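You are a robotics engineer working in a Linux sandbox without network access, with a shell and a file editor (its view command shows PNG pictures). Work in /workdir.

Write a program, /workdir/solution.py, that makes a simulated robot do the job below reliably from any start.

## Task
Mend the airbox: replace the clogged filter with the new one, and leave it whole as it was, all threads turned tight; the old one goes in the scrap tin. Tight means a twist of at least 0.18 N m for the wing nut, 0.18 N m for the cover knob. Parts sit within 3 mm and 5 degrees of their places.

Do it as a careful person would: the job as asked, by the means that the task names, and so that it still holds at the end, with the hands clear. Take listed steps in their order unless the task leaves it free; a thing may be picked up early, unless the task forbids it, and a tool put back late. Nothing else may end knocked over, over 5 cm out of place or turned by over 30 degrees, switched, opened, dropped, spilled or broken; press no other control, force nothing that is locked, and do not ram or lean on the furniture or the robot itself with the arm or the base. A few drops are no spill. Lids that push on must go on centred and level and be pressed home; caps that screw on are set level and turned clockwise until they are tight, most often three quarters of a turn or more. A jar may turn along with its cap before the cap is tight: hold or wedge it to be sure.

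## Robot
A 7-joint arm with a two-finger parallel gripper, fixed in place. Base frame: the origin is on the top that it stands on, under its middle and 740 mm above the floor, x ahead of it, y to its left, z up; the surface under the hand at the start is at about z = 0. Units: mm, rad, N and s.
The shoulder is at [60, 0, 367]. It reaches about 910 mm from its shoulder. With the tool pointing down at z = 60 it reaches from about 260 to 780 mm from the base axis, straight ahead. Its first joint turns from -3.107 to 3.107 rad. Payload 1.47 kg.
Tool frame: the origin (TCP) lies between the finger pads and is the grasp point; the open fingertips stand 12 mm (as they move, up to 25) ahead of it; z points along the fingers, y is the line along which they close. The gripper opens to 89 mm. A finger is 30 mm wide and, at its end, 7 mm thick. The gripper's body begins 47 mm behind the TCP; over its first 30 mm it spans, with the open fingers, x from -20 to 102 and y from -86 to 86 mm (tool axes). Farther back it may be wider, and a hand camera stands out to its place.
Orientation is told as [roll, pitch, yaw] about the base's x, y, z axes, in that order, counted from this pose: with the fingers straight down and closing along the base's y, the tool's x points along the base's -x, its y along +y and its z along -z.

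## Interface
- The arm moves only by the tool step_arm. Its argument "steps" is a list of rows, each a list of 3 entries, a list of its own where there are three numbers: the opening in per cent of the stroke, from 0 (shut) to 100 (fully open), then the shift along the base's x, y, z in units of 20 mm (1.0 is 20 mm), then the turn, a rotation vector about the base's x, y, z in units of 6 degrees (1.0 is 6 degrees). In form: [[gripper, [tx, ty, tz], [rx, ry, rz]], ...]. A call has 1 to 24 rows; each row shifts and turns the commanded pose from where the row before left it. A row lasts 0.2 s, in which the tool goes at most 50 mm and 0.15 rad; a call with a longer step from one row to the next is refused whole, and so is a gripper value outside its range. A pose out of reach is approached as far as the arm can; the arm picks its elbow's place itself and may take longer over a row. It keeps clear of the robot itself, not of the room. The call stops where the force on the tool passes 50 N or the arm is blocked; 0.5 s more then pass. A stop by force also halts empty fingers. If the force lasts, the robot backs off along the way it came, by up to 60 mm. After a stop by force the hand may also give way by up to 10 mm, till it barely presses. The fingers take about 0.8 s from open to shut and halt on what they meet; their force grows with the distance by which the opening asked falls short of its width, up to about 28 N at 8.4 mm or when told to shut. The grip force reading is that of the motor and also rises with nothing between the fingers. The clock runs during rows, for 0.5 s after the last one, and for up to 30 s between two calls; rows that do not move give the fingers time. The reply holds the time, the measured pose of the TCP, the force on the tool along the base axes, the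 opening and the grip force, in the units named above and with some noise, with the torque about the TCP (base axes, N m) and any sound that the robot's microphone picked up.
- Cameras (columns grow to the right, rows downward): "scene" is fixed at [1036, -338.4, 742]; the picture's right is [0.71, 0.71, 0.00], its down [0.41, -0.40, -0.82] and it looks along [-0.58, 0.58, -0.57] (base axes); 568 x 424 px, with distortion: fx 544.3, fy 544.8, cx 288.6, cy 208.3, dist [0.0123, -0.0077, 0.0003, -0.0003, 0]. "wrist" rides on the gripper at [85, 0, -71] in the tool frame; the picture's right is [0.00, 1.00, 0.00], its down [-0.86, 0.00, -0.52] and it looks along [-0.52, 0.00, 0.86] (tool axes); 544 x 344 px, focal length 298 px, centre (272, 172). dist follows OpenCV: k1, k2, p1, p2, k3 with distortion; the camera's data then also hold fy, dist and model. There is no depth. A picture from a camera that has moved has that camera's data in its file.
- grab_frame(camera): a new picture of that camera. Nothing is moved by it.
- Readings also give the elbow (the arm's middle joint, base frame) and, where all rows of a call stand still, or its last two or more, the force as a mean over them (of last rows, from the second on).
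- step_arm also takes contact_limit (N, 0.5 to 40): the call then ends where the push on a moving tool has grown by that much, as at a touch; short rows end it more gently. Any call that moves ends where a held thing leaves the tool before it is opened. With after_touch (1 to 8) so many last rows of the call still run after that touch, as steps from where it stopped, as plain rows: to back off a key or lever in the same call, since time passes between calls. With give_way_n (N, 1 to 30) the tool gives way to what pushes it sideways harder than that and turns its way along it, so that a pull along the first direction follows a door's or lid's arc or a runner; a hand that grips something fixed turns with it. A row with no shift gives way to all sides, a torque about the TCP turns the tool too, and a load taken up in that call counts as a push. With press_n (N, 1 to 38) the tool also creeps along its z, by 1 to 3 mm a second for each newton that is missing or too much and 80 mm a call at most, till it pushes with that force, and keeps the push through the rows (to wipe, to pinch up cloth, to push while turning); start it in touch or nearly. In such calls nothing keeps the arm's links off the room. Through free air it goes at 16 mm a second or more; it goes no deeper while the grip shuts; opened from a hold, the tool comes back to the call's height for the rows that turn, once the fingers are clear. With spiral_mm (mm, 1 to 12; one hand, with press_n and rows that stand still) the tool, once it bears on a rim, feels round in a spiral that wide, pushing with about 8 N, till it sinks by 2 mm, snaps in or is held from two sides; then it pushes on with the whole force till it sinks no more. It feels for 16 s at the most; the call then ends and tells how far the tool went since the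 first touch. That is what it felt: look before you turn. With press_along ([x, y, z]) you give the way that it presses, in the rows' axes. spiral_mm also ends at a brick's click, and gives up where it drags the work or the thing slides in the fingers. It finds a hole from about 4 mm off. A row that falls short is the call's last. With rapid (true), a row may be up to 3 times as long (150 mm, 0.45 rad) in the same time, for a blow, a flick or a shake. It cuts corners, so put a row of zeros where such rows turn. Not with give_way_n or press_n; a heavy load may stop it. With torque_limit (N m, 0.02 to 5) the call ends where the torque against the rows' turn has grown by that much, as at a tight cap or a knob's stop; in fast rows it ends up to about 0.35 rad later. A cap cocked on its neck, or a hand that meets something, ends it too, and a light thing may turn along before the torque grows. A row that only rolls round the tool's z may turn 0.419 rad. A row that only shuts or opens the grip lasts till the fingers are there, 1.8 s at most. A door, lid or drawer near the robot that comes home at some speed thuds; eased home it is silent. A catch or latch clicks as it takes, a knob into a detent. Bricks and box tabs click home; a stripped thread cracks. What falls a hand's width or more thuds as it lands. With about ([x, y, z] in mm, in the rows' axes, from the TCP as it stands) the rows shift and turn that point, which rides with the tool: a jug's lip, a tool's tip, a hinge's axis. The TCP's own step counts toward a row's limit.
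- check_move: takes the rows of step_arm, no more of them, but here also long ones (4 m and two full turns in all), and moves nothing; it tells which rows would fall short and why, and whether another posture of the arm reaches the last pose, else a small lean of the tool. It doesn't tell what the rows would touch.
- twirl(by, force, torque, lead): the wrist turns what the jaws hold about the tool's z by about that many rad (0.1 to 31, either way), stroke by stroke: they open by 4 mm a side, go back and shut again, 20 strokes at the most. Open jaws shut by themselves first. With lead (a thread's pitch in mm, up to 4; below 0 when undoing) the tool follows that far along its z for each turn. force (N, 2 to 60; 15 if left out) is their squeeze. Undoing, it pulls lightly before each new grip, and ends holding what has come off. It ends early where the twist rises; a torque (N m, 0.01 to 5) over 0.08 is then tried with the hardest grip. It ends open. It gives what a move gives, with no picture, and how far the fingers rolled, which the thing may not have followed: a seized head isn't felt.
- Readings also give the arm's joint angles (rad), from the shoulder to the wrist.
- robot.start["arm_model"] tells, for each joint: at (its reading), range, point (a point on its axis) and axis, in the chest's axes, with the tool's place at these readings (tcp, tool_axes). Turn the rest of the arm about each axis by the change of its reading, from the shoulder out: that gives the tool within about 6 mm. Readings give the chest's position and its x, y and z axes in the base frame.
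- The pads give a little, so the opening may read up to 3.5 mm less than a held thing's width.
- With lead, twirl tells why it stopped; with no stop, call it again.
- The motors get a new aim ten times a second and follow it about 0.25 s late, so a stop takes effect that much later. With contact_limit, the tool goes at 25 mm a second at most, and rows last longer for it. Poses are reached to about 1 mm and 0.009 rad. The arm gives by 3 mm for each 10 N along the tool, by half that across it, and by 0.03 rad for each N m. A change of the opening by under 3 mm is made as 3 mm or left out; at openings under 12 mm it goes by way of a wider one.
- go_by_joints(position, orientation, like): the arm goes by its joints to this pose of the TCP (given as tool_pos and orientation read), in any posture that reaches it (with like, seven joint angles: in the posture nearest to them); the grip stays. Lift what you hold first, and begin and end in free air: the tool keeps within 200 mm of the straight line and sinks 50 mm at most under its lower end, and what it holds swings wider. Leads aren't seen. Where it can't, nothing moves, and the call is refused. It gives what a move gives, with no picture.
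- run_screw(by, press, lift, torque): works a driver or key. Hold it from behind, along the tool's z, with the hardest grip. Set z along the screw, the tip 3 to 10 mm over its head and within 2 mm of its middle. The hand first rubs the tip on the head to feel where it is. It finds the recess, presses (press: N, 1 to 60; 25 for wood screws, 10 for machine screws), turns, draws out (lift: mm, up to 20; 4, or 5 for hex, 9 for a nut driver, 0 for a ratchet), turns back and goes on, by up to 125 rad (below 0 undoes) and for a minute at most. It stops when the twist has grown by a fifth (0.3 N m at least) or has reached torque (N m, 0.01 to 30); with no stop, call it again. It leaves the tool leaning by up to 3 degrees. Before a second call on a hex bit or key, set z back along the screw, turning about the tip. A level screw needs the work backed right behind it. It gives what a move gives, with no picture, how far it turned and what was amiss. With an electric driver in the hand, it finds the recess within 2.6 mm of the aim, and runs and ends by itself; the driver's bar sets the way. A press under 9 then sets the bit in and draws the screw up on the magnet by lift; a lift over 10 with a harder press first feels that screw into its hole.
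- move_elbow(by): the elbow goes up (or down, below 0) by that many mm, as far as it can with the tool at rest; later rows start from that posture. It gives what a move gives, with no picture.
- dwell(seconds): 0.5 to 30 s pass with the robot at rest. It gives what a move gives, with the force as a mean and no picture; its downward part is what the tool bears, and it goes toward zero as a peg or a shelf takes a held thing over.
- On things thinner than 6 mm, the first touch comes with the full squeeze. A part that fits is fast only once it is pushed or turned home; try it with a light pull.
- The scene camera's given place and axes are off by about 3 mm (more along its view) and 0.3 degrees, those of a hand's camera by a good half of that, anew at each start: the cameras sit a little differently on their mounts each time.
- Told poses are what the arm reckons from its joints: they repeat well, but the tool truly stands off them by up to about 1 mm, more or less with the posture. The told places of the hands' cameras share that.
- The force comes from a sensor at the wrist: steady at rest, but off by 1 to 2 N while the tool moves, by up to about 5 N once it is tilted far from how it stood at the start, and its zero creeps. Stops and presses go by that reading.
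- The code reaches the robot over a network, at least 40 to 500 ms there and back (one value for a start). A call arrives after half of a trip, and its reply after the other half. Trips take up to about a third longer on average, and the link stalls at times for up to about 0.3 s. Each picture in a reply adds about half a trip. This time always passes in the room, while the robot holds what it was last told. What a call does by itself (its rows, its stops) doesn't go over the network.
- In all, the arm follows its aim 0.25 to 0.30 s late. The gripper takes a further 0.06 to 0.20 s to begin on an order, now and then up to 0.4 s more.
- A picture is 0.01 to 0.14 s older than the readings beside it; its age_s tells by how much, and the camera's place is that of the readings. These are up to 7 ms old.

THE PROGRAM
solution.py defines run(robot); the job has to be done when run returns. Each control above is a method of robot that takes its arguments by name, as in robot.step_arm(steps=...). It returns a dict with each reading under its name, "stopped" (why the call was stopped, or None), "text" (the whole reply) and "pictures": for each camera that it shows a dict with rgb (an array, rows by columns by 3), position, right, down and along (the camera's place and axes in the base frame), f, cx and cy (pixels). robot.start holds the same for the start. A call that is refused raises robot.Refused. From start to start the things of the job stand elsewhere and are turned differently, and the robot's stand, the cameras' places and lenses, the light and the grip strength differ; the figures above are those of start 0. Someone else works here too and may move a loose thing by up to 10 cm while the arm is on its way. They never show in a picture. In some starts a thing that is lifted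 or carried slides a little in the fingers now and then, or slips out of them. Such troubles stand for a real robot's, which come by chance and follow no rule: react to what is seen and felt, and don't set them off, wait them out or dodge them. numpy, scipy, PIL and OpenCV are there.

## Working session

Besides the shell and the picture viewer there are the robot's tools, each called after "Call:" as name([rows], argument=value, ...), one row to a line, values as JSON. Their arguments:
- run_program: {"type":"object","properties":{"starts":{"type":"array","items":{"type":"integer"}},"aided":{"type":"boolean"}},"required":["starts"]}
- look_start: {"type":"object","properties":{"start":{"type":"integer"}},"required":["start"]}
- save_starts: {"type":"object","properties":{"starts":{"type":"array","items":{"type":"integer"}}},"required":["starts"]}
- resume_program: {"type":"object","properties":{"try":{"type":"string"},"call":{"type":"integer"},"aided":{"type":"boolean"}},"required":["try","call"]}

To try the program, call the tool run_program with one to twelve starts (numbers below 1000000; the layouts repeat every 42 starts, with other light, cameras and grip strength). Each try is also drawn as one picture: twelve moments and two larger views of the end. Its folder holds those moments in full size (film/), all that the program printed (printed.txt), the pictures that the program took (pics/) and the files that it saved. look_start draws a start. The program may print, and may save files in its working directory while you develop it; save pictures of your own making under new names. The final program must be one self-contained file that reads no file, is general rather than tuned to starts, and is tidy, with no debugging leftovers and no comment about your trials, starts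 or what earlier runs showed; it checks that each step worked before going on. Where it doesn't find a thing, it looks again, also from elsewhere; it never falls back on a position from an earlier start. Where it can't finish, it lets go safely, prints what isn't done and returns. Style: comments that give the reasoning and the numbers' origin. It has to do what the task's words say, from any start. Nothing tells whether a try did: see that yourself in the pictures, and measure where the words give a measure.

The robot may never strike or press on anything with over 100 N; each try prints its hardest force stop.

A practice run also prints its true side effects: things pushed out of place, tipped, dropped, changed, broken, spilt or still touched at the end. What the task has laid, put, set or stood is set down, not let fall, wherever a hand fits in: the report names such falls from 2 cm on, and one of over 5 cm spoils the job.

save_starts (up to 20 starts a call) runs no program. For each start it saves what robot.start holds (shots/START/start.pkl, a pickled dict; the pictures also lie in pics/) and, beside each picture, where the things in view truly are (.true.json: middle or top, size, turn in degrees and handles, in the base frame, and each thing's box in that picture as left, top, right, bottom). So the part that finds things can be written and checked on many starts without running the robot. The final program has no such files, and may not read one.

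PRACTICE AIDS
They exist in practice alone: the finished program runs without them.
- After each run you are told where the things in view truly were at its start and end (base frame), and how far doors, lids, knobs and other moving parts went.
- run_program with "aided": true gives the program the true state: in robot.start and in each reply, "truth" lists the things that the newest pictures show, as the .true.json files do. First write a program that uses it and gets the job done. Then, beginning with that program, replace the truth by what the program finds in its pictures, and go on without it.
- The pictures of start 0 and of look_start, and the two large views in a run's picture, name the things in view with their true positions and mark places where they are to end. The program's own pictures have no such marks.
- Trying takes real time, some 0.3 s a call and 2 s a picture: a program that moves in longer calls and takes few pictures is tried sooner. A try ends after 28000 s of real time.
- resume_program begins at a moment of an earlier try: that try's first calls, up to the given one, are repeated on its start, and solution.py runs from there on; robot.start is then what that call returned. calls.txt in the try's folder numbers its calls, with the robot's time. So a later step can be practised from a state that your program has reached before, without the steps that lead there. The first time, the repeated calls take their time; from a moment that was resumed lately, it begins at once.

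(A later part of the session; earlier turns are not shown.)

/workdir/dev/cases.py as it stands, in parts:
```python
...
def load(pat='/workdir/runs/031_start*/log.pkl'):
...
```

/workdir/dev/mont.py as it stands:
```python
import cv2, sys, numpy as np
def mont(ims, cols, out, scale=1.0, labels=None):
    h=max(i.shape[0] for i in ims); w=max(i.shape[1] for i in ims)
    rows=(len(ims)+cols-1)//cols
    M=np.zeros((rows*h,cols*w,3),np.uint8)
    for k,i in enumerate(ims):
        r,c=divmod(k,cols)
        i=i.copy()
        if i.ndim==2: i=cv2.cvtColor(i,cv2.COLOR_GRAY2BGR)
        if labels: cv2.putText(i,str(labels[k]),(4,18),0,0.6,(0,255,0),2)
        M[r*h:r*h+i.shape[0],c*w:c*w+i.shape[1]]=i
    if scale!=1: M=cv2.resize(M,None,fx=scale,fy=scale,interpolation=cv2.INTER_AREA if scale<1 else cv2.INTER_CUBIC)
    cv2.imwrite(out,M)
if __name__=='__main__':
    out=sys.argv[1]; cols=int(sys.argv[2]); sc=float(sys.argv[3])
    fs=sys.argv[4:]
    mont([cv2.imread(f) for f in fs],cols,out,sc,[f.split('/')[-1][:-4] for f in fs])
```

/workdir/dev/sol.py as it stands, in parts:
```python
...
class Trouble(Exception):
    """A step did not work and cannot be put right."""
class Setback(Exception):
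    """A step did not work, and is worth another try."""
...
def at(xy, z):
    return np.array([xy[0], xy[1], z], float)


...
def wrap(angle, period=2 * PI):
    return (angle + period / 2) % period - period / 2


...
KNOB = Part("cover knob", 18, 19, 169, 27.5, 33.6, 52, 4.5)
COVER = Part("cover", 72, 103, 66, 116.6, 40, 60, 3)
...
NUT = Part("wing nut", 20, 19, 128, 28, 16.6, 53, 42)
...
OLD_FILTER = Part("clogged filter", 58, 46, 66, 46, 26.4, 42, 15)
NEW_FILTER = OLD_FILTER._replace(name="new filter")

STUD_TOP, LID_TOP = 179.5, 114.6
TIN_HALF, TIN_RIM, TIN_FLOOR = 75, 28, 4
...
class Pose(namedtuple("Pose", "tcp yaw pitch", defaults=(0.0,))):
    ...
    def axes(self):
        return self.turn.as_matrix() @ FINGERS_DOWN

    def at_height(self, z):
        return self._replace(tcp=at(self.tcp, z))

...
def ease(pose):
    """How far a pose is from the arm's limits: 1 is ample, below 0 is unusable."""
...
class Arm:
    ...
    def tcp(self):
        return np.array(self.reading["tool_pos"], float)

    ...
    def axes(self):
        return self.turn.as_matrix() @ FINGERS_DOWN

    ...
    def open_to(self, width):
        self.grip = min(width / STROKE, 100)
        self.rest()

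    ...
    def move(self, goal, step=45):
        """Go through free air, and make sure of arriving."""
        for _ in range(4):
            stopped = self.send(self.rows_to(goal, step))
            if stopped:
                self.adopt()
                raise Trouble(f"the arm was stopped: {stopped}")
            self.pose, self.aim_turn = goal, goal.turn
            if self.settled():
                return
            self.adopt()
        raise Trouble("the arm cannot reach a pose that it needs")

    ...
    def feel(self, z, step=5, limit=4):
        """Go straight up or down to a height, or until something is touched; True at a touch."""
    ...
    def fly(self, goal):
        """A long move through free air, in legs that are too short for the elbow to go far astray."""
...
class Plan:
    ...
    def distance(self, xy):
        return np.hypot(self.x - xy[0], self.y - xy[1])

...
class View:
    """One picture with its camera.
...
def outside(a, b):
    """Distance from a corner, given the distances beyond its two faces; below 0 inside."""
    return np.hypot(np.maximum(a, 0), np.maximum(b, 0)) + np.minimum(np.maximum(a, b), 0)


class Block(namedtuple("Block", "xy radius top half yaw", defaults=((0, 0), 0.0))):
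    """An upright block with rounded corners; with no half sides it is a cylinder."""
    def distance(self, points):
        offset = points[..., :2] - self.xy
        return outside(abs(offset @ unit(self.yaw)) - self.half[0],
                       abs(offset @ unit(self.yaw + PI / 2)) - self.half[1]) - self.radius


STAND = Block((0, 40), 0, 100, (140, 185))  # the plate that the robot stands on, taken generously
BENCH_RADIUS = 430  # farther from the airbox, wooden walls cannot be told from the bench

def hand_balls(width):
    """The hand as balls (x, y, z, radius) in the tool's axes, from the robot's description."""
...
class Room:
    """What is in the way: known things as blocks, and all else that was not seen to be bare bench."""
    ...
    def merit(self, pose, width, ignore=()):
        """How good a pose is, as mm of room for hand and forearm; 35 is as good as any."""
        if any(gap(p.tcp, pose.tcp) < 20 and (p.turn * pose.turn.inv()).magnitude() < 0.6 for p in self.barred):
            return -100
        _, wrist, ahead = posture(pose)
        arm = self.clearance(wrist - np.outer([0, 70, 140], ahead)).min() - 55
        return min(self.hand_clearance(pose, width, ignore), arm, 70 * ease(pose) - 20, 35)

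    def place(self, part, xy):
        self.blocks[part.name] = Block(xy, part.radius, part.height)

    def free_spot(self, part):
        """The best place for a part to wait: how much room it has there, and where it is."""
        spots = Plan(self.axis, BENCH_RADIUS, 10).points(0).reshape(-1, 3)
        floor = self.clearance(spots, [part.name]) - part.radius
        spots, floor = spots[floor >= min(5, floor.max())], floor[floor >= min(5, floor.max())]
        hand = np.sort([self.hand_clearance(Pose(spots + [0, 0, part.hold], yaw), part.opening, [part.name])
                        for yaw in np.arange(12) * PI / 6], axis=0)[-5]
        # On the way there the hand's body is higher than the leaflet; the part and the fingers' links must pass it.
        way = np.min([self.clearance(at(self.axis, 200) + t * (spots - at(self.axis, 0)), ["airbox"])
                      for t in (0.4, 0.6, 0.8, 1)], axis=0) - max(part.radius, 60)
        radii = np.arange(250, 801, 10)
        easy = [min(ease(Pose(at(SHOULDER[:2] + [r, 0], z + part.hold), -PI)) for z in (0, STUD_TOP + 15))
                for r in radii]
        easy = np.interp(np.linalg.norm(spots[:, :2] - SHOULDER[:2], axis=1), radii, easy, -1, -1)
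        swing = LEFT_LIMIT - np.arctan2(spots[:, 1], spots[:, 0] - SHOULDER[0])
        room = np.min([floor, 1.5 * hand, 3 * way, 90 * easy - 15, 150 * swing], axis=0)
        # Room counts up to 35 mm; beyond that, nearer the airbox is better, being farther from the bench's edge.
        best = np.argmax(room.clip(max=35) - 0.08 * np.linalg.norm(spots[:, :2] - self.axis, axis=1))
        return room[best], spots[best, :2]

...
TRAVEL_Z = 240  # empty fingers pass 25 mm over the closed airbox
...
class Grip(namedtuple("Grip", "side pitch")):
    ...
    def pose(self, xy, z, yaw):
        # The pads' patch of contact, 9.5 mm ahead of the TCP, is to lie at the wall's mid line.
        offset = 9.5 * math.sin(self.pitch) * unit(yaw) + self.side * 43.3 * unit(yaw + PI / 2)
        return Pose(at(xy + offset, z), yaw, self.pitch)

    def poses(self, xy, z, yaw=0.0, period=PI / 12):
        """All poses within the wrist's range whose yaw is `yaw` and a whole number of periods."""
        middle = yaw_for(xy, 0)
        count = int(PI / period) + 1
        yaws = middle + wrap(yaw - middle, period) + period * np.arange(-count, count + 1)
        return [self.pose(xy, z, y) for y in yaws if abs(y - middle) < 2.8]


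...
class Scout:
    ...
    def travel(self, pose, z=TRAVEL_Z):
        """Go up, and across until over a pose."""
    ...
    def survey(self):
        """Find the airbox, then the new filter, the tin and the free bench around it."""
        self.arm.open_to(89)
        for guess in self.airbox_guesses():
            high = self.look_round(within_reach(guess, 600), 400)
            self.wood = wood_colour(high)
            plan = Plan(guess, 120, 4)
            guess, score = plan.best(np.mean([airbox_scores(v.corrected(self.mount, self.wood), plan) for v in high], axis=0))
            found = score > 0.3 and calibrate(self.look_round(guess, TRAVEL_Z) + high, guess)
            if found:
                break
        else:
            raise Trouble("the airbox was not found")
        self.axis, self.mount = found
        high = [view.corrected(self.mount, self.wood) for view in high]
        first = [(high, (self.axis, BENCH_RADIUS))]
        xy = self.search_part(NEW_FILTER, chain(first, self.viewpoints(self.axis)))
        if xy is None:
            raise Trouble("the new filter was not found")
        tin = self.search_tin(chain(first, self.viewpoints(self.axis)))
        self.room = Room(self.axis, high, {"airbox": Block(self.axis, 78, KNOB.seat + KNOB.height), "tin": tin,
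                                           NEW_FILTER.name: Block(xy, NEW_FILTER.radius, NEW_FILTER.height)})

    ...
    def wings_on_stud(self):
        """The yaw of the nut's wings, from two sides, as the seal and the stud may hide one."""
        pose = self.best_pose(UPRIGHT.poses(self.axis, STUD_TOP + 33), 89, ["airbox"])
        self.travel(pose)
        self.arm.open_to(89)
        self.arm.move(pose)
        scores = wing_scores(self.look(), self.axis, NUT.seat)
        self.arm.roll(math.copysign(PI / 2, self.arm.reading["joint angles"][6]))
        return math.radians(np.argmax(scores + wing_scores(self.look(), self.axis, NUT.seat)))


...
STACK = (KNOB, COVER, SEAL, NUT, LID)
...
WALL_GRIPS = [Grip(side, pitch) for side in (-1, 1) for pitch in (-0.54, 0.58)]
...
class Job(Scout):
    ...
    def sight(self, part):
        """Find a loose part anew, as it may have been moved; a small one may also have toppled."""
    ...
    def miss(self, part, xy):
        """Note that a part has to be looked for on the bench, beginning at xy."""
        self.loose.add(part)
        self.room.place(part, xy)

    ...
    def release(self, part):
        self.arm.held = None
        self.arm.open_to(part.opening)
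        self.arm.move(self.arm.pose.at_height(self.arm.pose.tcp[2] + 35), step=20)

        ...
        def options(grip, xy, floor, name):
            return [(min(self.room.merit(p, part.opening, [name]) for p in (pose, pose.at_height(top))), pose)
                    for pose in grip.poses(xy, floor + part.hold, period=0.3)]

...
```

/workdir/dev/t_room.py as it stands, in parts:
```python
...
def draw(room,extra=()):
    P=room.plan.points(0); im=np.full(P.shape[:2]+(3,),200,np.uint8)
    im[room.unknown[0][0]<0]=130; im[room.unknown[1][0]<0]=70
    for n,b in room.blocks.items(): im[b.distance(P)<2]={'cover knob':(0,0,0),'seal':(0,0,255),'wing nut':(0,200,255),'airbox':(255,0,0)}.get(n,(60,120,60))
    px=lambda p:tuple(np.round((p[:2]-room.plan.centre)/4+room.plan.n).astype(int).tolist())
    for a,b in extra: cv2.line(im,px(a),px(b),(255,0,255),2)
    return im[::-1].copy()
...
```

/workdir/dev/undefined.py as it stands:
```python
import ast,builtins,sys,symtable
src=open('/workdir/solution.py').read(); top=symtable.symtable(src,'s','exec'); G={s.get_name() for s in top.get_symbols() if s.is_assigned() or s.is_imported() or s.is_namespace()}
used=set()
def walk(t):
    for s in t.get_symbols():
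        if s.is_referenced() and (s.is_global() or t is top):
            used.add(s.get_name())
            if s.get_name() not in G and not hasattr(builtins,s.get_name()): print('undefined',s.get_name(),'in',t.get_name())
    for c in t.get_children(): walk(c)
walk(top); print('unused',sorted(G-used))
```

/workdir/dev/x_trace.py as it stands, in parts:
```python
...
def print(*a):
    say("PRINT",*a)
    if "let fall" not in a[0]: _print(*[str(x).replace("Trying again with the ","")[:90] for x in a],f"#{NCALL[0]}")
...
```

```bash
cd /workdir && cat dev/t_28.py dev/t_room.py dev/x_log.py dev/x_trace.py dev/lg.py dev/summ.py; ls runs; ls dev
```

```text
from sol import *
xy=np.array([200.,153]); R=[]
for g in WALL_GRIPS:
    for p in g.poses(xy,46,period=0.3):
        b=hand_balls(42); c=p.tcp+b[:,:3]@p.axes.T; d=outside(STAND.distance(c),c[:,2]-100)-b[:,3]
        j,w,a=posture(p); R.append((min(d.min(),70*ease(p)-20,70*ease(p.at_height(243))-20),g,p,d,j,w))
for m,g,p,d,j,w in sorted(R,key=lambda r:-r[0])[:10]: print(round(m),tuple(g),p.tcp.round(),round(wrap(p.yaw),2),'hand',d.min().round(),d.argmin(),'ease',round(ease(p),2),j.round(2),w.round())
import pickle,sys,glob,re,time,cv2,numpy as np
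import sol; from sol import *
import os
def rooms():
    if os.path.exists('/tmp/rooms.pkl'): D=pickle.load(open('/tmp/rooms.pkl','rb'))
    else:
        D={}
        for f in sorted(glob.glob('/workdir/runs/02[78]_start*/log.pkl')):
            L=pickle.load(open(f,'rb')); T=open(f.replace('.pkl','.txt')).read(); s=int(re.search(r'start(\d+)',f)[1])
            hi=[e for e in L if 'survey/look_round' in e['tag'] and e['tcp'][2]>350][-4:]; c=eval(re.findall(r'= calibrate (\(.*\))',T)[-1]); e=dict(axis=np.array(c[0]),mount=np.array(c[1]),wood=[e for e in L if e.get('wood') is not None][-1]['wood'])
            nf=eval(re.findall(r"= part_scores \('new filter', [\d.]+, (\[.*?\])",T[:T.find('> take_off')])[0]) 
            tr={x['name']:x for k in L[:12] for x in k['truth']}
            D[s]=(hi,e['mount'],e['wood'],e['axis'],tr)
        pickle.dump(D,open('/tmp/rooms.pkl','wb'))
    for s,(hi,mount,wood,axis,tr) in sorted(D.items()):
        views=[View(e['pic'],mount,(e['tcp'],e['axes'],e['width']),wood) for e in hi]; t=tr['air scrap']
        yield s,Room(axis,views,{'airbox':Block(axis,78,188),'tin':Block(np.array(t['top'][:2]),0,28,(75,75),np.radians(t['yaw'])),'new filter':Block(np.array(tr['new filter']['centre'][:2]),58,46)})
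def draw(room,extra=()):
    P=room.plan.points(0); im=np.full(P.shape[:2]+(3,),200,np.uint8)
    im[room.unknown[0][0]<0]=130; im[room.unknown[1][0]<0]=70
    for n,b in room.blocks.items(): im[b.distance(P)<2]={'cover knob':(0,0,0),'seal':(0,0,255),'wing nut':(0,200,255),'airbox':(255,0,0)}.get(n,(60,120,60))
    px=lambda p:tuple(np.round((p[:2]-room.plan.centre)/4+room.plan.n).astype(int).tolist())
    for a,b in extra: cv2.line(im,px(a),px(b),(255,0,255),2)
    return im[::-1].copy()
if __name__=='__main__':
    from mont import mont
    ims=[];lab=[]
    for s,room in rooms():
        ex=[];res=''
        for q in STACK:
            try: room.reserve(q)
            except Trouble as e: print(s,e); break
            if room.got<30: res+=f'({q.name[-3:]}{room.got:.0f})'
            if q in (KNOB,NUT):
                t=time.time()
                try: p=room.room_to_tip(q); ex+=[(p.tcp,p.tcp-247*p.axes[:,2])]; res+='+'
                except Trouble as e: res+='-'
        print(s,[round(gap(room.blocks[q.name].xy,room.axis)) for q in STACK if q.name in room.blocks],res,end=' | ')
        ims.append(draw(room,ex)); lab.append(s)
    mont(ims,7,'/tmp/a.png',0.8,lab)
# ======== development logger
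import pickle,traceback,functools
LOG=[]; TXT=open('log.txt','w'); DEPTH=[0]
def say(*a): TXT.write(' '.join(map(str,a))+'\n'); TXT.flush()
def short(r):
    skip=('clock','elbow','chest position','chest axes','joints allow','contact_force' if 'mean force' in r else 'zzz')
    t=' | '.join(l for l in r['text'].split('\n') if not l.startswith(skip))
    for a,b in (('contact_force','F'),('wrist_torque','T'),('orientation','o'),('tool_pos','p'),('mean force','mF'),('grip_force','g'),('width','w'),('joint angles','q'),(', ',','),(': ',':'),(' | ',' ')): t=t.replace(a,b)
    return t.replace("the force on the tool changed by as much as was asked; the commanded pose now lies on the row's line,as far along as the tool got",'TOUCH')
NCALL=[0]
_call=Arm.call
def _logged(self,control,**k):
    st=_call(self,control,**k); NCALL[0]+=1
    rows=k.get('steps'); d=''
    if rows: d=f"n{len(rows)} g{rows[0][0]:.0f} d{np.round(20*np.sum([r[1] for r in rows],0),1).tolist()} r{np.round(np.radians(6*np.sum([r[2] for r in rows],0)),2).tolist()}".replace(' ','',0).replace(', ',',')
    say(f"  #{NCALL[0]} {self.reading['clock']:.0f}",control[:4],d,','.join(f'{a[:6]}={b}' for a,b in k.items() if a!='steps'),short(self.reading))
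    return st
Arm.call=_logged
def snap(job,tag,cam='wrist',rest=True):
    arm=job.arm
    if rest: arm.rest(1)
    r=arm.robot.grab_frame(camera=cam); NCALL[0]+=1
    e=dict(tag=tag,pic=r['pictures'][cam],tcp=arm.tcp,axes=arm.axes,width=arm.width,truth=r.get('truth',[]),clock=arm.reading['clock'],call=NCALL[0],cam=cam)
    LOG.append(e); return e
def traced(cls,*names):
    for n in names:
        def deco(f,n=n):
            @functools.wraps(f)
            def g(self,*a,**k):
                say('>'*(DEPTH[0]+1),n,*[x.name for x in a if isinstance(x,Part)],f'#{NCALL[0]}'); DEPTH[0]+=1
                try: return f(self,*a,**k)
                finally: DEPTH[0]-=1
            return g
        setattr(cls,n,deco(getattr(cls,n)))
# ======== development: log pictures (and truth when aided), without using it
TN={'cover knob':'cover knob','cover':'airbox cover','seal':'stud seal','wing nut':'wing nut','filter lid':'filter lid','new filter':'new filter','clogged filter':'clogged filter'}
STK=[]
_look=Scout.look
LAST=[{}]
def _l(self):
    v=_look(self); NCALL[0]+=1; arm=self.arm; tag='/'.join(f.name for f in traceback.extract_stack()[-7:-1] if f.name not in('g','_logged','attempt','run','_run'))
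    e=dict(tag=tag,pic=v.picture,tcp=arm.tcp,axes=arm.axes,width=arm.width,truth=LAST[0].get('truth',[]),clock=arm.reading['clock'],call=NCALL[0],cam='wrist',mount=self.mount,wood=self.wood,axis=self.axis)
    LOG.append(e); say('   PIC',len(LOG)-1,tag,*[f"{x['name']}:{np.round(x['centre']).astype(int).tolist()}y{x['yaw']:.0f}t{x['tilt']}" for x in e['truth'] if x['name'] in TN.values()]); return v
Scout.look=_l
def spy(name,fmt):
    f=globals()[name]
    def g(*a,**k):
        r=f(*a,**k); say('   =',name,fmt(r,*a)); return r
    globals()[name]=g
spy('calibrate',lambda r,*a:r and (np.round(r[0],1).tolist(),np.round(r[1],3).tolist()))
spy('find_tin',lambda r,*a:(round(r[0],2),r[1].xy.tolist()))
spy('part_scores',lambda r,v,plan,P,*a:(P.name,round(float(r.max()),2),plan.best(r)[0].round().tolist()))
spy('airbox_scores',lambda r,v,plan:(round(float(r.max()),2),plan.best(r)[0].round().tolist()))
spy('wing_scores',lambda r,*a:(round(float(r.max()),2),int(np.argmax(r))))
traced(Job,'survey','take_off','park','pick_up','put_on','scrap','fit','slide_on','screw_on','unscrew','tighten','set_down','sight','after_slip','withdraw')
_run=run; _print=print
def print(*a):
    say("PRINT",*a)
    if "let fall" not in a[0]: _print(*[str(x).replace("Trying again with the ","")[:90] for x in a],f"#{NCALL[0]}")
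def run(robot):
    gf=robot.grab_frame
    def g2(**k):
        LAST[0]=gf(**k); return LAST[0]
    robot.grab_frame=g2
    try: _run(robot)
    except Exception as ex: say(traceback.format_exc()); _print('CRASH',repr(ex),[f.name for f in traceback.extract_tb(ex.__traceback__) if f.name!='g'][2:],'#',NCALL[0])
    pickle.dump(LOG,open('log.pkl','wb'))
_as=Job.after_slip
def _after(self,part):
    arm=self.arm; p=arm.tcp; heard=arm.reading['text'].count('thud')
    _as(self,part); arm.robot.dwell(seconds=2); NCALL[0]+=1
    e=snap(self,'slip','scene',False); e2=snap(self,'slip','wrist',False)
    t=[x for x in e['truth']+e2['truth'] if x['name']==TN[part.name]]
    say('DROP',part.name,'hand',p.round().tolist(),'fall',round(p[2]-part.hold),'r',round(gap(p,self.axis)),'->',*([np.round(t[0]['centre']).tolist(),'tilt',t[0]['tilt'],'moved',round(gap(p,t[0]['centre']))] if t else ['unseen']),f'#{NCALL[0]}')
Job.after_slip=_after
import sys,re
# lg.py run start a b : compact log of calls a..b  (-q joints, -o orientation, -s skip calls)
run,s,a,b=sys.argv[1:5]; on=False
for l in open(f'/workdir/runs/{int(run):03d}_start{s}/log.txt').read().split('\n'):
    m=re.match(r'\s+#(\d+)',l)
    if m:
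        on=int(a)<=int(m[1])<=int(b)
        if '-s' in sys.argv: continue
    if not on or not re.match(r'\s*(#|>|PIC|=|PRINT|DROP)',l): continue
    if '-q' not in sys.argv: l=re.sub(r' q:\[[^]]*\]','',l)
    l=re.sub(r' (posit|orien|like)=\[[^]]*\],?|(orient|like)=\[[^]]*\],?','',l); l=re.sub(r'positi=\[[^]]*\],?','',l)
    if '-t' not in sys.argv: l=re.sub(r' T:\[[^,]*,[^,]*,([^]]*)\]',r' T\1',l)
    l=re.sub(r' mF:\[[^]]*\]| g:[\d.]+','',l) if '-t' not in sys.argv else l
    l=l.replace('-0.0,','0,').replace('[0.0,','[0,').replace(',0.0,',',0,').replace(',-0.0]',',0]').replace(',0.0]',',0]').replace(' step','').replace(' d[0,0,0]','').replace(' r[0,0,0]','')
    l=re.sub(r'o:\[[^,]*,[^,]*,([^]]*)\]',r'o:\1',l) if '-o' not in sys.argv else l
    print(l.strip()[:300])
import sys,re,glob
# summ.py run : per start, what slide_on / screw_on did
for f in sorted(glob.glob(f'/workdir/runs/{int(sys.argv[1]):03d}_start*/log.txt'),key=lambda f:int(re.search(r'start(\d+)',f)[1])):
    T=open(f).read(); out=[]
    for m in re.finditer(r'^> (put_on|fit) (.*?) #\d+\n(.*?)(?=^> |\Z)',T,re.S|re.M):
        b=m[3]; sp=len(re.findall('spiral=',b)); s=f"{m[2].split()[-1]}"+('*'*sp)
        if 'screw_on' in b:
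            b=b[b.index('screw_on'):]; turns=-sum(float(x) for x in re.findall(r' g0 d\S+ r\[\S+,(-[\d.]+)\]',b))/6.283
            t=b[b.rindex('tighten'):] if 'tighten' in b else ''; tq=[float(x) for x in re.findall(r'r\[0.0,0.0,-0.05\].*? T:\[[^,]*,[^,]*,([^]]*)\]',t)]
            z=re.findall(r'r\[0.0,0.0,-0.05\].*? p:\[[^,]*,[^,]*,([^]]*)\]',t)
            s+=f"({turns:.1f}t {b.count('tighten')}x z{z[-1] if z else ''} {tq[-2:]})"
        out.append(s)
    sc=[float(x) for x in re.findall(r"= part_scores \('[a-z ]*', ([\d.]+)",T[T.find('> take_off'):])]
    print(re.search(r'start(\d+)',f)[1],*out,'low',sorted(sc)[:2])
003_start0
004_start0
005_start0
006_start0
007_start0
008_start0
009_start0
010_start0
011_start0
012_start0
013_start0
014_start0
015_start0
016_start0
017_start0
018_start0
019_start1
019_start10
019_start11
019_start12
019_start15
019_start20
019_start21
019_start26
019_start29
019_start4
019_start5
019_start6
020_start1
020_start11
020_start20
020_start6
021_start10
021_start12
021_start13
021_start15
021_start2
021_start20
021_start3
021_start4
021_start5
021_start7
021_start8
021_start9
022_start12
022_start15
022_start2
022_start7
023_start7
024_start7
025_start7
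026_start7
027_start1
027_start10
027_start11
027_start12
027_start15
027_start2
027_start20
027_start21
027_start25
027_start27
027_start29
027_start6
028_start11
028_start20
028_start21
028_start27
028_start29
028_start42
028_start45
028_start46
028_start47
028_start50
028_start51
028_start55
029_start45
030_start45
031_start0
031_start10
031_start13
031_start3
031_start4
031_start5
031_start8
031_start9
032_start10
032_start13
032_start14
032_start15
032_start16
032_start17
032_start18
032_start3
032_start4
032_start5
032_start8
032_start9
033_start13
033_start14
033_start18
033_start19
033_start22
033_start23
033_start24
033_start26
033_start28
033_start9
README
__pycache__
base.py
build.py
cal.pkl
cases.py
ds.py
fg.py
fk.py
lg.py
ml.py
mont.py
qq.py
sol.py
summ.py
t_28.py
t_boss.py
t_box.py
t_cal.py
t_f2.py
t_f3.py
t_f4.py
t_f5.py
t_feat.py
t_h.py
t_h2.py
t_lie.py
t_lie2.py
t_mask.py
t_occ.py
t_room.py
t_room2.py
t_side.py
t_stat.py
t_tin.py
t_w.py
undefined.py
x_aided.py
x_dice.py
x_drop.py
x_drop2.py
x_log.py
x_pics.py
x_probe.py
x_survey.py
x_trace.py
```

```bash
cd /workdir && tail -c 3500 runs/033_start28/log.txt; ls runs/033_start28; cat dev/t_room2.py; cat dev/build.py
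```

```text
.8 g:0.0 q:[0.88,-0.358,0.175,2.625,-0.002,1.126,-0.255]
  #551 946 step n7 g100 d[-28.5,-41.5,-0.1] r[-0.23,0.14,-0.55]  p:[174.4,187.9,240.3] o:[0.0,-0.534,-2.401] F:[-0.1,0.3,0.2] T:[-0.01,0.01,0.01] w:88.8 g:0.1 q:[0.773,-0.278,0.148,2.58,0.127,1.368,0.105]
  #552 948 step n1 g47 d[0.0,0.0,0.0] r[0.0,0.0,0.0]  p:[173.6,188.5,240.2] o:[0.0,-0.536,-2.4] mF:[-0.27,0.21,0.06] T:[-0.03,-0.02,0.03] w:42.0 g:0.1 q:[0.775,-0.278,0.15,2.58,0.129,1.368,0.106]
  #553 954 step n24 g47 d[0.0,0.0,-117.9] r[-0.0,0.0,0.0] contac=4 p:[173.7,188.4,122.8] o:[-0.001,-0.539,-2.398] F:[-0.3,0.2,0.1] T:[0.0,-0.04,0.02] w:42.0 g:0.1 q:[0.764,0.061,0.173,2.67,0.113,0.944,0.106]
  #554 955 step n9 g47 d[0.0,0.0,-44.2] r[-0.0,0.0,0.0] contac=4 p:[173.4,188.4,116.4] o:[-0.001,-0.538,-2.398] F:[-0.3,0.2,0.1] T:[0.0,-0.03,0.03] w:42.0 g:0.0 q:[0.764,0.084,0.173,2.67,0.11,0.922,0.106] out of reach,approached as far as the arm can:row 2 (row 2:the arm would meet the robot's body; short by 4.0 mm and 0.0 rad)
  #555 956 step n2 g47 d[-0.1,-0.0,-38.4] r[0.0,0.0,0.0]  p:[173.4,188.4,116.5] o:[-0.001,-0.538,-2.398] F:[-0.3,0.1,0.3] T:[0.02,-0.04,0.03] w:42.0 g:0.1 q:[0.764,0.082,0.173,2.672,0.11,0.92,0.106] out of reach,approached as far as the arm can:row 1 (row 1:the arm would meet the robot's body; short by 19.0 mm and 0.0 rad)
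  #556 958 step n2 g47 d[0.0,0.0,0.0] r[0.0,0.0,0.0]  p:[173.4,188.4,116.4] o:[-0.001,-0.538,-2.398] mF:[-0.3,0.12,0.2] T:[0.01,-0.05,0.04] w:42.0 g:0.0 q:[0.764,0.082,0.173,2.672,0.11,0.92,0.106]
  #557 959 step n2 g47 d[0.8,-0.6,-38.4] r[-0.0,0.0,-0.0]  p:[173.4,188.4,116.4] o:[-0.001,-0.538,-2.398] F:[-0.4,0.1,0.1] T:[0.01,-0.04,0.03] w:42.0 g:0.1 q:[0.764,0.082,0.173,2.672,0.11,0.92,0.106] out of reach,approached as far as the arm can:row 1 (row 1:the arm would meet the robot's body; short by 19.0 mm and 0.0 rad)
  #558 960 step n2 g47 d[0.0,0.0,0.0] r[0.0,0.0,0.0]  p:[173.4,188.4,116.4] o:[-0.001,-0.538,-2.398] mF:[-0.33,0.15,0.22] T:[0.01,-0.04,0.03] w:42.0 g:0.1 q:[0.764,0.082,0.173,2.672,0.11,0.92,0.106]
  #559 961 step n2 g47 d[0.8,-0.6,-38.4] r[-0.0,0.0,-0.0]  p:[173.4,188.4,116.4] o:[-0.001,-0.538,-2.398] F:[-0.2,0.2,0.3] T:[0.01,-0.03,0.03] w:42.0 g:0.0 q:[0.764,0.082,0.173,2.672,0.11,0.92,0.106] out of reach,approached as far as the arm can:row 1 (row 1:the arm would meet the robot's body; short by 19.0 mm and 0.0 rad)
  #560 962 step n2 g47 d[0.0,0.0,0.0] r[0.0,0.0,0.0]  p:[173.4,188.4,116.4] o:[-0.001,-0.538,-2.398] mF:[-0.31,0.15,0.23] T:[0.04,-0.05,0.02] w:42.0 g:0.0 q:[0.764,0.082,0.173,2.672,0.11,0.92,0.106]
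  #561 963 step n2 g47 d[0.8,-0.6,-38.4] r[-0.0,0.0,-0.0]  p:[173.4,188.4,116.4] o:[-0.001,-0.538,-2.398] F:[-0.3,0.1,0.3] T:[0.02,-0.04,0.02] w:42.0 g:0.0 q:[0.764,0.082,0.173,2.672,0.11,0.92,0.106] out of reach,approached as far as the arm can:row 1 (row 1:the arm would meet the robot's body; short by 19.0 mm and 0.0 rad)
  #562 965 step n2 g47 d[0.0,0.0,0.0] r[0.0,0.0,0.0]  p:[173.4,188.4,116.4] o:[-0.001,-0.538,-2.398] mF:[-0.35,0.12,0.24] T:[0.03,-0.03,0.02] w:42.0 g:0.0 q:[0.764,0.082,0.173,2.672,0.11,0.92,0.106]
PRINT Giving up: the arm cannot reach a pose that it needs. Not done: fit the new filter, put on the filter lid, put on the wing nut, put on the seal, put on the cover, put on the cover knob.
> withdraw #562
  #563 967 step n5 g47 d[0.0,0.0,183.6] r[-0.0,-0.0,0.0]  p:[173.6,187.9,299.7] o:[0.0,-0.534,-2.4] F:[-0.5,0.2,-0.1] T:[-0.02,-0.04,0.02] w:42.0 g:0.0 q:[0.787,-0.375,0.126,2.478,0.122,1.566,0.117]
calls.txt
film
film.png
log.pkl
log.txt
pics
printed.txt
solution.py
from t_room import *
for s,room in rooms():
    spots=room.share_out(PARKING_ORDERS); t=time.time()
    for q in STACK[:4]: room.place(q,spots[q])
    P=[room.room_to_pitch(NUT,x) for x in PITCHES]
    print(s,[p and round(room.clearance(at(p.tcp,0),[NUT.name])) for p in P],round(time.time()-t,1),end=' | ')
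import glob,sys
src=''.join(open(f).read() for f in sorted(glob.glob('/workdir/src/*.py'))).rstrip()+'\n'
open('/workdir/dev/sol.py','w').write(src)
if len(sys.argv)>1:
    if sys.argv[1]=='final': open('/workdir/solution.py','w').write(src)
    else: open('/workdir/solution.py','w').write(src+'\n\n'+''.join(open('/workdir/dev/'+f).read() for f in sys.argv[1:]))
```

```bash
cd /workdir && grep -n "^>\|calibrate\|find_tin\|DROP\|PRINT" runs/033_start28/log.txt | head -70
```

```text
2:> survey #1
40:   = calibrate ([379.8, 241.1], [0.496, -0.918, -0.23, -0.0, 0.0, -0.0])
45:   = find_tin (0.77, [555.8145855656514, 163.1066196506164])
46:> take_off cover knob #32
47:>> pick_up cover knob #32
48:>>> unscrew cover knob #32
99:>> park #82
107:PRINT Trying again with the cover knob: let fall.
108:> after_slip cover knob #89
110:DROP cover knob hand [450.0, 51.0, 134.0] fall 106 r 203 -> [364.0, 83.0, 17.0] tilt 90 moved 92 #93
111:> take_off cover knob #93
112:>> pick_up cover knob #93
113:>>> sight cover knob #93
114:>>>> stand_up cover knob #93
121:>>>>> look_closely #98
147:>>>>> turn_over cover knob #119
161:>>>>>> set_down #132
175:>>>>> look_closely #144
208:>> park #171
212:>>> set_down #174
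218:> take_off cover #179
219:>> pick_up cover #179
228:>> park #187
232:>>> set_down #190
239:> take_off seal #196
240:>> pick_up seal #196
260:>> park #213
267:PRINT Trying again with the seal: let fall.
268:> after_slip seal #219
270:DROP seal hand [499.0, 1.0, 110.0] fall 83 r 268 -> [641.0, 69.0, 8.0] tilt 90 moved 157 #223
271:> take_off seal #223
272:>> pick_up seal #223
273:>>> sight seal #223
274:>>>> stand_up seal #223
281:>>>>> look_closely #228
308:>>>>> turn_over seal #250
326:>>>>>> set_down #267
339:>>>>> look_closely #278
362:>>>>> turn_over seal #296
377:>>>>>> set_down #310
391:>>>>> look_closely #322
424:>> park #349
428:>>> set_down #352
434:> take_off wing nut #357
435:>> pick_up wing nut #357
436:>>> unscrew wing nut #357
529:>> park #447
535:PRINT Trying again with the wing nut: let fall.
536:> after_slip wing nut #452
538:DROP wing nut hand [570.0, 11.0, 112.0] fall 84 r 298 -> [570.0, 10.0, 10.0] tilt 0 moved 1 #456
539:> take_off wing nut #456
540:>> pick_up wing nut #456
541:>>> sight wing nut #456
542:>>>> stand_up wing nut #456
549:>>>>> look_closely #461
590:>> park #495
594:>>> set_down #498
600:> take_off filter lid #503
601:>> pick_up filter lid #503
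608:>> park #509
611:>>> set_down #511
617:> scrap clogged filter #516
623:   = find_tin (0.81, [557.8145855656514, 163.1066196506164])
638:>> set_down #535
650:   = find_tin (0.9, [557.8145855656514, 165.1066196506164])
651:> fit new filter #545
652:>> sight new filter #545
671:PRINT Giving up: the arm cannot reach a pose that it needs. Not done: fit the new filter, put on the filter lid, put on the wing nut, put on the seal, put on the cover, put on the cover knob.
672:> withdraw #562
```

```bash
cd /workdir && cat > dev/t_28b.py <<'E'
from t_room import *
from mont import mont
L=pickle.load(open('/workdir/runs/033_start28/log.pkl','rb'))
hi=[e for e in L if 'survey/look_round' in e['tag'] and e['tcp'][2]>350][-4:]
e=L[-1]; axis=e['axis']; views=[View(h['pic'],e['mount'],(h['tcp'],h['axes'],h['width']),e['wood']) for h in hi]
tr={}
for k in L:
    for x in k['truth']: tr[x['name']]=x
t=tr['air scrap']; nf=np.array(tr['new filter']['centre'][:2])
room=Room(axis,views,{'airbox':Block(axis,78,188),'tin':Block(np.array(t['top'][:2]),0,50,(75,75),np.radians(t['yaw'])),'new filter':Block(nf,58,46)})
TN={'cover knob':'cover knob','cover':'airbox cover','seal':'stud seal','wing nut':'wing nut','filter lid':'filter lid'}
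for p in STACK: room.place(p,np.array(tr[TN[p.name]]['centre'][:2])); print(p.name,room.blocks[p.name].xy)
cv2.imwrite('/tmp/a.png',cv2.resize(draw(room),None,fx=2.5,fy=2.5,interpolation=0))
R=[]
for g in WALL_GRIPS:
    for p in g.poses(nf,46,period=0.3):
        b=hand_balls(42); c=p.tcp+b[:,:3]@p.axes.T
        d={n:(outside(B.distance(c),c[:,2]-B.top)-b[:,3]).min() for n,B in room.blocks.items() if n!='new filter'}
        n=min(d,key=d.get)
        R.append((min(room.merit(q,42,['new filter']) for q in (p,p.at_height(243))),room.merit(p,42,['new filter','unknown']),tuple(g),p,n,d[n],ease(p),ease(p.at_height(243))))
for m,k,g,p,n,d,e1,e2 in sorted(R,key=lambda r:-r[1])[:14]: print(round(m),round(k),g,p.tcp.round(),round(wrap(p.yaw),2),n,round(d),round(e1,2),round(e2,2))
E
cd dev && python3 build.py && python3 t_28b.py
```

```text
cover knob [449.  49.]
cover [320.  30.]
seal [500.  -1.]
wing nut [570.   9.]
filter lid [711. 249.]
-4 -4 (-1, -0.54) [175. 189.  46.] -2.4 stand -4 1 1
-5 -5 (1, -0.54) [232. 185.  46.] -0.9 stand -5 1 1
-6 -6 (1, -0.54) [240. 174.  46.] -1.2 airbox -6 1 1
-11 -11 (1, -0.54) [221. 192.  46.] -0.6 stand -11 0.52 1
-15 -15 (-1, -0.54) [225. 191.  46.] 2.68 airbox -15 1 1
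-17 -17 (1, -0.54) [244. 149.  46.] -1.8 airbox -17 1 1
-18 -18 (1, -0.54) [244. 162.  46.] -1.5 airbox -18 1 1
-20 -20 (-1, -0.54) [187. 195.  46.] -2.7 airbox -20 1 1
-21 -21 (-1, -0.54) [234. 182.  46.] 2.38 cover -21 0.82 1
-24 -24 (-1, -0.54) [166. 180.  46.] -2.1 stand -24 1 1
-25 -25 (1, -0.54) [166. 129.  46.] 2.08 stand -25 -0.03 -0.05
-25 -25 (1, -0.54) [212. 112.  46.] -3.0 cover -25 1 1
-25 -25 (1, -0.54) [224. 117.  46.] -2.7 cover -25 1 1
-31 -31 (1, -0.54) [175. 119.  46.] 2.38 cover -31 0.52 0.8
```

View /tmp/a.png

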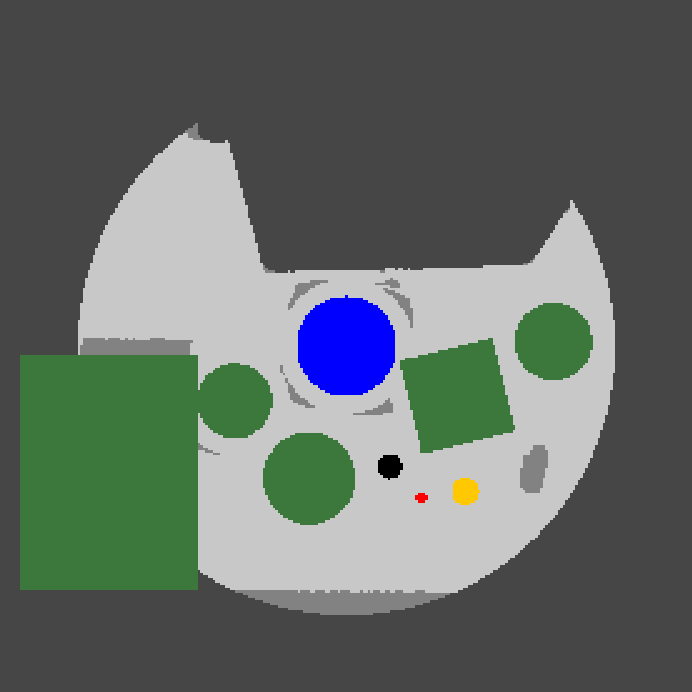

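```bash
cd /workdir && python3 - <<'E'
import re
def sub(f,a,b,n=1):
    s=open(f).read(); assert s.count(a)>=1,(f,a); 
    if n==1: assert s.count(a)==1,(f,a,s.count(a))
    open(f,'w').write(s.replace(a,b))
J='src/60_job.py'; import glob
J=glob.glob('src/60_job*')[0]; A=glob.glob('src/15_arm*')[0]; R=glob.glob('src/40_room*')[0]; S=glob.glob('src/50_scout*')[0]; P=glob.glob('src/12_parts*')[0]; H=glob.glob('src/10_head*')[0]
print(open(P).read()[-200:])
sub(P,"STUD_TOP, LID_TOP = 179.5, 114.6","STUD_TOP, LID_TOP, SPIGOT_TOP = 179.5, 114.6, 81")
sub(A,'raise Trouble("the arm cannot reach a pose that it needs")','raise Setback("the arm cannot reach a pose that it needs")')
sub(R,'''BENCH_RADIUS = 430''','''AIRBOX = ["airbox", "stud"]  # its two blocks: the wide drum, and the stud with the small parts on it
BENCH_RADIUS = 430''')
sub(R,'''t * (spots - at(self.axis, 0)), ["airbox"])''','''t * (spots - at(self.axis, 0)), AIRBOX)''')
sub(R,'''    def free_spot(self, part):''','''    def stack_up(self, parts):
        """Note which parts are on the airbox."""
        top = max([SPIGOT_TOP] + [part.seat + part.height for part in parts if part.radius > NUT.radius])
        self.blocks["airbox"] = self.blocks["airbox"]._replace(top=top)

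    def free_spot(self, part):''')
sub(S,'''        self.room = Room(self.axis, high, {"airbox": Block(self.axis, 78, KNOB.seat + KNOB.height), "tin": tin,
                                           NEW_FILTER.name: Block(xy, NEW_FILTER.radius, NEW_FILTER.height)})''',
'''        self.room = Room(self.axis, high, {"airbox": Block(self.axis, 78, COVER.seat + COVER.height),
                                           "stud": Block(self.axis, NUT.radius, KNOB.seat + KNOB.height),
                                           NEW_FILTER.name: Block(xy, NEW_FILTER.radius, NEW_FILTER.height),
                                           "tin": tin})''')
sub(S,'89, ["airbox"])','89, AIRBOX)')
E
grep -n '"airbox"' src/*
```

```text
, 7)
OLD_FILTER = Part("clogged filter", 58, 46, 66, 46, 26.4, 42, 15)
NEW_FILTER = OLD_FILTER._replace(name="new filter")

STUD_TOP, LID_TOP = 179.5, 114.6
TIN_HALF, TIN_RIM, TIN_FLOOR = 75, 28, 4



src/40_room.py:18:AIRBOX = ["airbox", "stud"]  # its two blocks: the wide drum, and the stud with the small parts on it
src/40_room.py:108:        self.blocks["airbox"] = self.blocks["airbox"]._replace(top=top)
src/50_scout.py:126:        self.room = Room(self.axis, high, {"airbox": Block(self.axis, 78, COVER.seat + COVER.height),
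src/60_job.py:59:        self.approach(pose, part.opening, [part.name if part in self.loose else "airbox"])
src/60_job.py:148:        self.approach(pose, WIDE, [part.name] + ["airbox"] * bool(lie.floor))
src/60_job.py:165:        room, ignore = self.room, [part.name] + ["airbox"] * bool(lie.floor)
src/60_job.py:261:            self.grasp(part, self.best_pose(poses, part.opening, ["airbox"]))
src/60_job.py:277:            pose = self.best_pose(poses, part.opening, ["airbox"])
src/60_job.py:294:        source = (self.sight(part), 0, part.name) if part in self.loose else (self.axis, part.seat, "airbox")
src/60_job.py:333:        self.slide_on(self.pick_up_filter(part, self.axis, part.seat, "airbox"))
```

```bash
cd /workdir && cat > dev/ed.py <<'E'
import glob
def sub(pat,a,b,n=1):
    f,=glob.glob(f'/workdir/src/{pat}*'); s=open(f).read()
    assert s.count(a)>=1 and (n==0 or s.count(a)==n),(f,a,s.count(a))
    open(f,'w').write(s.replace(a,b))
E
cd dev && python3 - <<'E'
from ed import sub
J='60'
sub(J,'[part.name if part in self.loose else "airbox"])','[part.name] if part in self.loose else AIRBOX)')
sub(J,'["airbox"] * bool(lie.floor)','AIRBOX * bool(lie.floor)',2)
sub(J,'part.opening, ["airbox"])','part.opening, AIRBOX)',2)
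sub(J,'self.miss(','self.leave_on_bench(',0)
sub(J,'''    def miss(self, part, xy):
        """Note that a part has to be looked for on the bench, beginning at xy."""
        self.loose.add(part)
        self.room.place(part, xy)

''','')
sub(J,'''    def leave_on_airbox(self, part):
        self.loose.discard(part)
        self.room.blocks.pop(part.name, None)

''','')
sub(J,'''    # ---- taking and setting down
''','''    # ---- where the parts are

    def leave_on_bench(self, part, xy):
        """Note that a part has to be looked for on the bench, beginning at xy."""
        self.loose.add(part)
        self.room.place(part, xy)
        self.room.stack_up({*STACK, OLD_FILTER, NEW_FILTER} - self.loose)

    def leave_on_airbox(self, part):
        self.loose.discard(part)
        self.room.blocks.pop(part.name, None)
        self.room.stack_up({*STACK, OLD_FILTER, NEW_FILTER} - self.loose)
''')
sub(J,'''    def approach(self, pose, opening, ignore):
        """Bring the open hand to 32 mm over a pose; by feel, where the room for it is scant."""
        arm, z = self.arm, pose.tcp[2] + 32
        self.travel(pose)
        arm.open_to(opening)
        if self.room.merit(pose, opening, ignore) < 5 and arm.feel(z):
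            self.room.barred.append(pose)
            arm.move(pose.at_height(TRAVEL_Z))
            raise Setback("something is in the hand's way")
        arm.move(pose.at_height(z), step=30)
''','''    # ---- taking and setting down

    @contextmanager
    def heading_for(self, pose):
        """If the hand does not get to this pose, back out, and choose another from then on."""
        try:
            yield
        except Blocked:
            self.room.barred.append(pose)
            self.arm.move(self.arm.pose.at_height(max(self.arm.tcp[2], TRAVEL_Z)), step=30)
            raise

    def approach(self, pose, opening, ignore):
        """Bring the open hand to 32 mm over a pose; by feel, where the room for it is scant."""
        arm, z = self.arm, pose.tcp[2] + 32
        with self.heading_for(pose):
            self.travel(pose)
            arm.open_to(opening)
            if self.room.merit(pose, opening, ignore) < 5 and arm.feel(z):
                raise Blocked("something is in the hand's way")
            arm.move(pose.at_height(z), step=30)
''')
sub(J,'''        if arm.feel(pose.tcp[2]) and arm.tcp[2] > pose.tcp[2] + (2 if part in self.loose else 16):
            self.release(part)
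            raise Setback(f"the fingers do not pass over the {part.name}")
''','''        with self.heading_for(pose):
            arm.feel(pose.tcp[2])
            if arm.tcp[2] > pose.tcp[2] + (2 if part in self.loose else 16):
                raise Blocked(f"the fingers do not pass over the {part.name}")
''')
sub('10','''class Slipped(Setback):''','''class Blocked(Setback):
    """The hand cannot get to a pose."""


class Slipped(Setback):''')
sub('10','import suppress','import contextmanager, suppress')
sub('15','raise Setback("the arm cannot reach a pose that it needs")','raise Blocked("the arm cannot reach a pose that it needs")')
sub(J,'''        arm.fly(pose.at_height(rest + 55))
        touched = arm.feel(rest + 8) or arm.feel(rest - 18, step=1.5, limit=3)
        if not touched or arm.tcp[2] > rest + early:
            raise Setback(f"the {part.name} cannot be set down")
''','''        with self.heading_for(pose):
            arm.fly(pose.at_height(rest + 55))
            touched = arm.feel(rest + 8) or arm.feel(rest - 18, step=1.5, limit=3)
            if not touched or arm.tcp[2] > rest + early:
                raise Blocked(f"the {part.name} cannot be set down")
''')
sub(J,'''floor, name):
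        """Take a filter with a grip that also suits the named place where it is to go; returns the pose there."""
        source = (self.sight(part), 0, part.name) if part in self.loose else (self.axis, part.seat, "airbox")''','''floor, ignore):
        """Take a filter with a grip that also suits the place where it is to go; returns the pose there."""
        source = (self.sight(part), 0, [part.name]) if part in self.loose else (self.axis, part.seat, AIRBOX)''')
sub(J,'def options(grip, xy, floor, name):','def options(grip, xy, floor, ignore):')
sub(J,'part.opening, [name]) for p','part.opening, ignore) for p')
sub(J,'options(grip, xy, floor, name))]','options(grip, xy, floor, ignore))]')
sub(J,'TIN_FLOOR, "tin")','TIN_FLOOR, ["tin"])')
sub(J,'self.spots[part], 0, part.name)','self.spots[part], 0, [part.name])')
sub(J,'part.seat, "airbox"))','part.seat, AIRBOX))')
sub(J,'''        if score < 0.2 or fit < 0.4 or seen.distance(xy) > 5 - part.radius:
            self.leave_on_bench(part, tin.xy)
''','''        self.leave_on_bench(part, tin.xy)
        if score < 0.2 or fit < 0.4 or seen.distance(xy) > 5 - part.radius:
''')
sub(J,'''        blocks["tin"] = tin._replace(top=TIN_FLOOR + part.height)
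        blocks.pop(part.name, None)
''','''        blocks["tin"] = tin._replace(top=TIN_FLOOR + part.height)
''')
sub(J,'else 4):','else 10):')
E
python3 build.py && python3 undefined.py; sed -i "s/room=Room(axis,views,{'airbox':Block(axis,78,188),/room=Room(axis,views,{'airbox':Block(axis,78,81),'stud':Block(axis,20,188),/" t_28b.py; python3 t_28b.py | tail -14
```

```text
unused ['STK']
4 4 (1, -0.54) [244. 149.  46.] -1.8 airbox 4 1 1
4 4 (1, -0.54) [240. 174.  46.] -1.2 stand 4 1 1
4 4 (-1, -0.54) [225. 191.  46.] 2.68 airbox 4 1 1
0 0 (1, -0.54) [244. 162.  46.] -1.5 airbox 0 1 1
-4 -4 (-1, -0.54) [175. 189.  46.] -2.4 stand -4 1 1
-5 -5 (1, -0.54) [232. 185.  46.] -0.9 stand -5 1 1
-10 -10 (-1, -0.54) [187. 195.  46.] -2.7 airbox -10 1 1
-11 -11 (1, -0.54) [221. 192.  46.] -0.6 stand -11 0.52 1
-19 -19 (-1, -0.54) [213. 196.  46.] 2.98 airbox -19 1 1
-20 -20 (1, -0.54) [241. 136.  46.] -2.1 airbox -20 1 1
-21 -21 (-1, -0.54) [234. 182.  46.] 2.38 cover -21 0.82 1
-24 -24 (-1, -0.54) [166. 180.  46.] -2.1 stand -24 1 1
-25 -25 (1, -0.54) [166. 129.  46.] 2.08 stand -25 -0.03 -0.05
-25 -25 (1, -0.54) [212. 112.  46.] -3.0 cover -25 1 1
```

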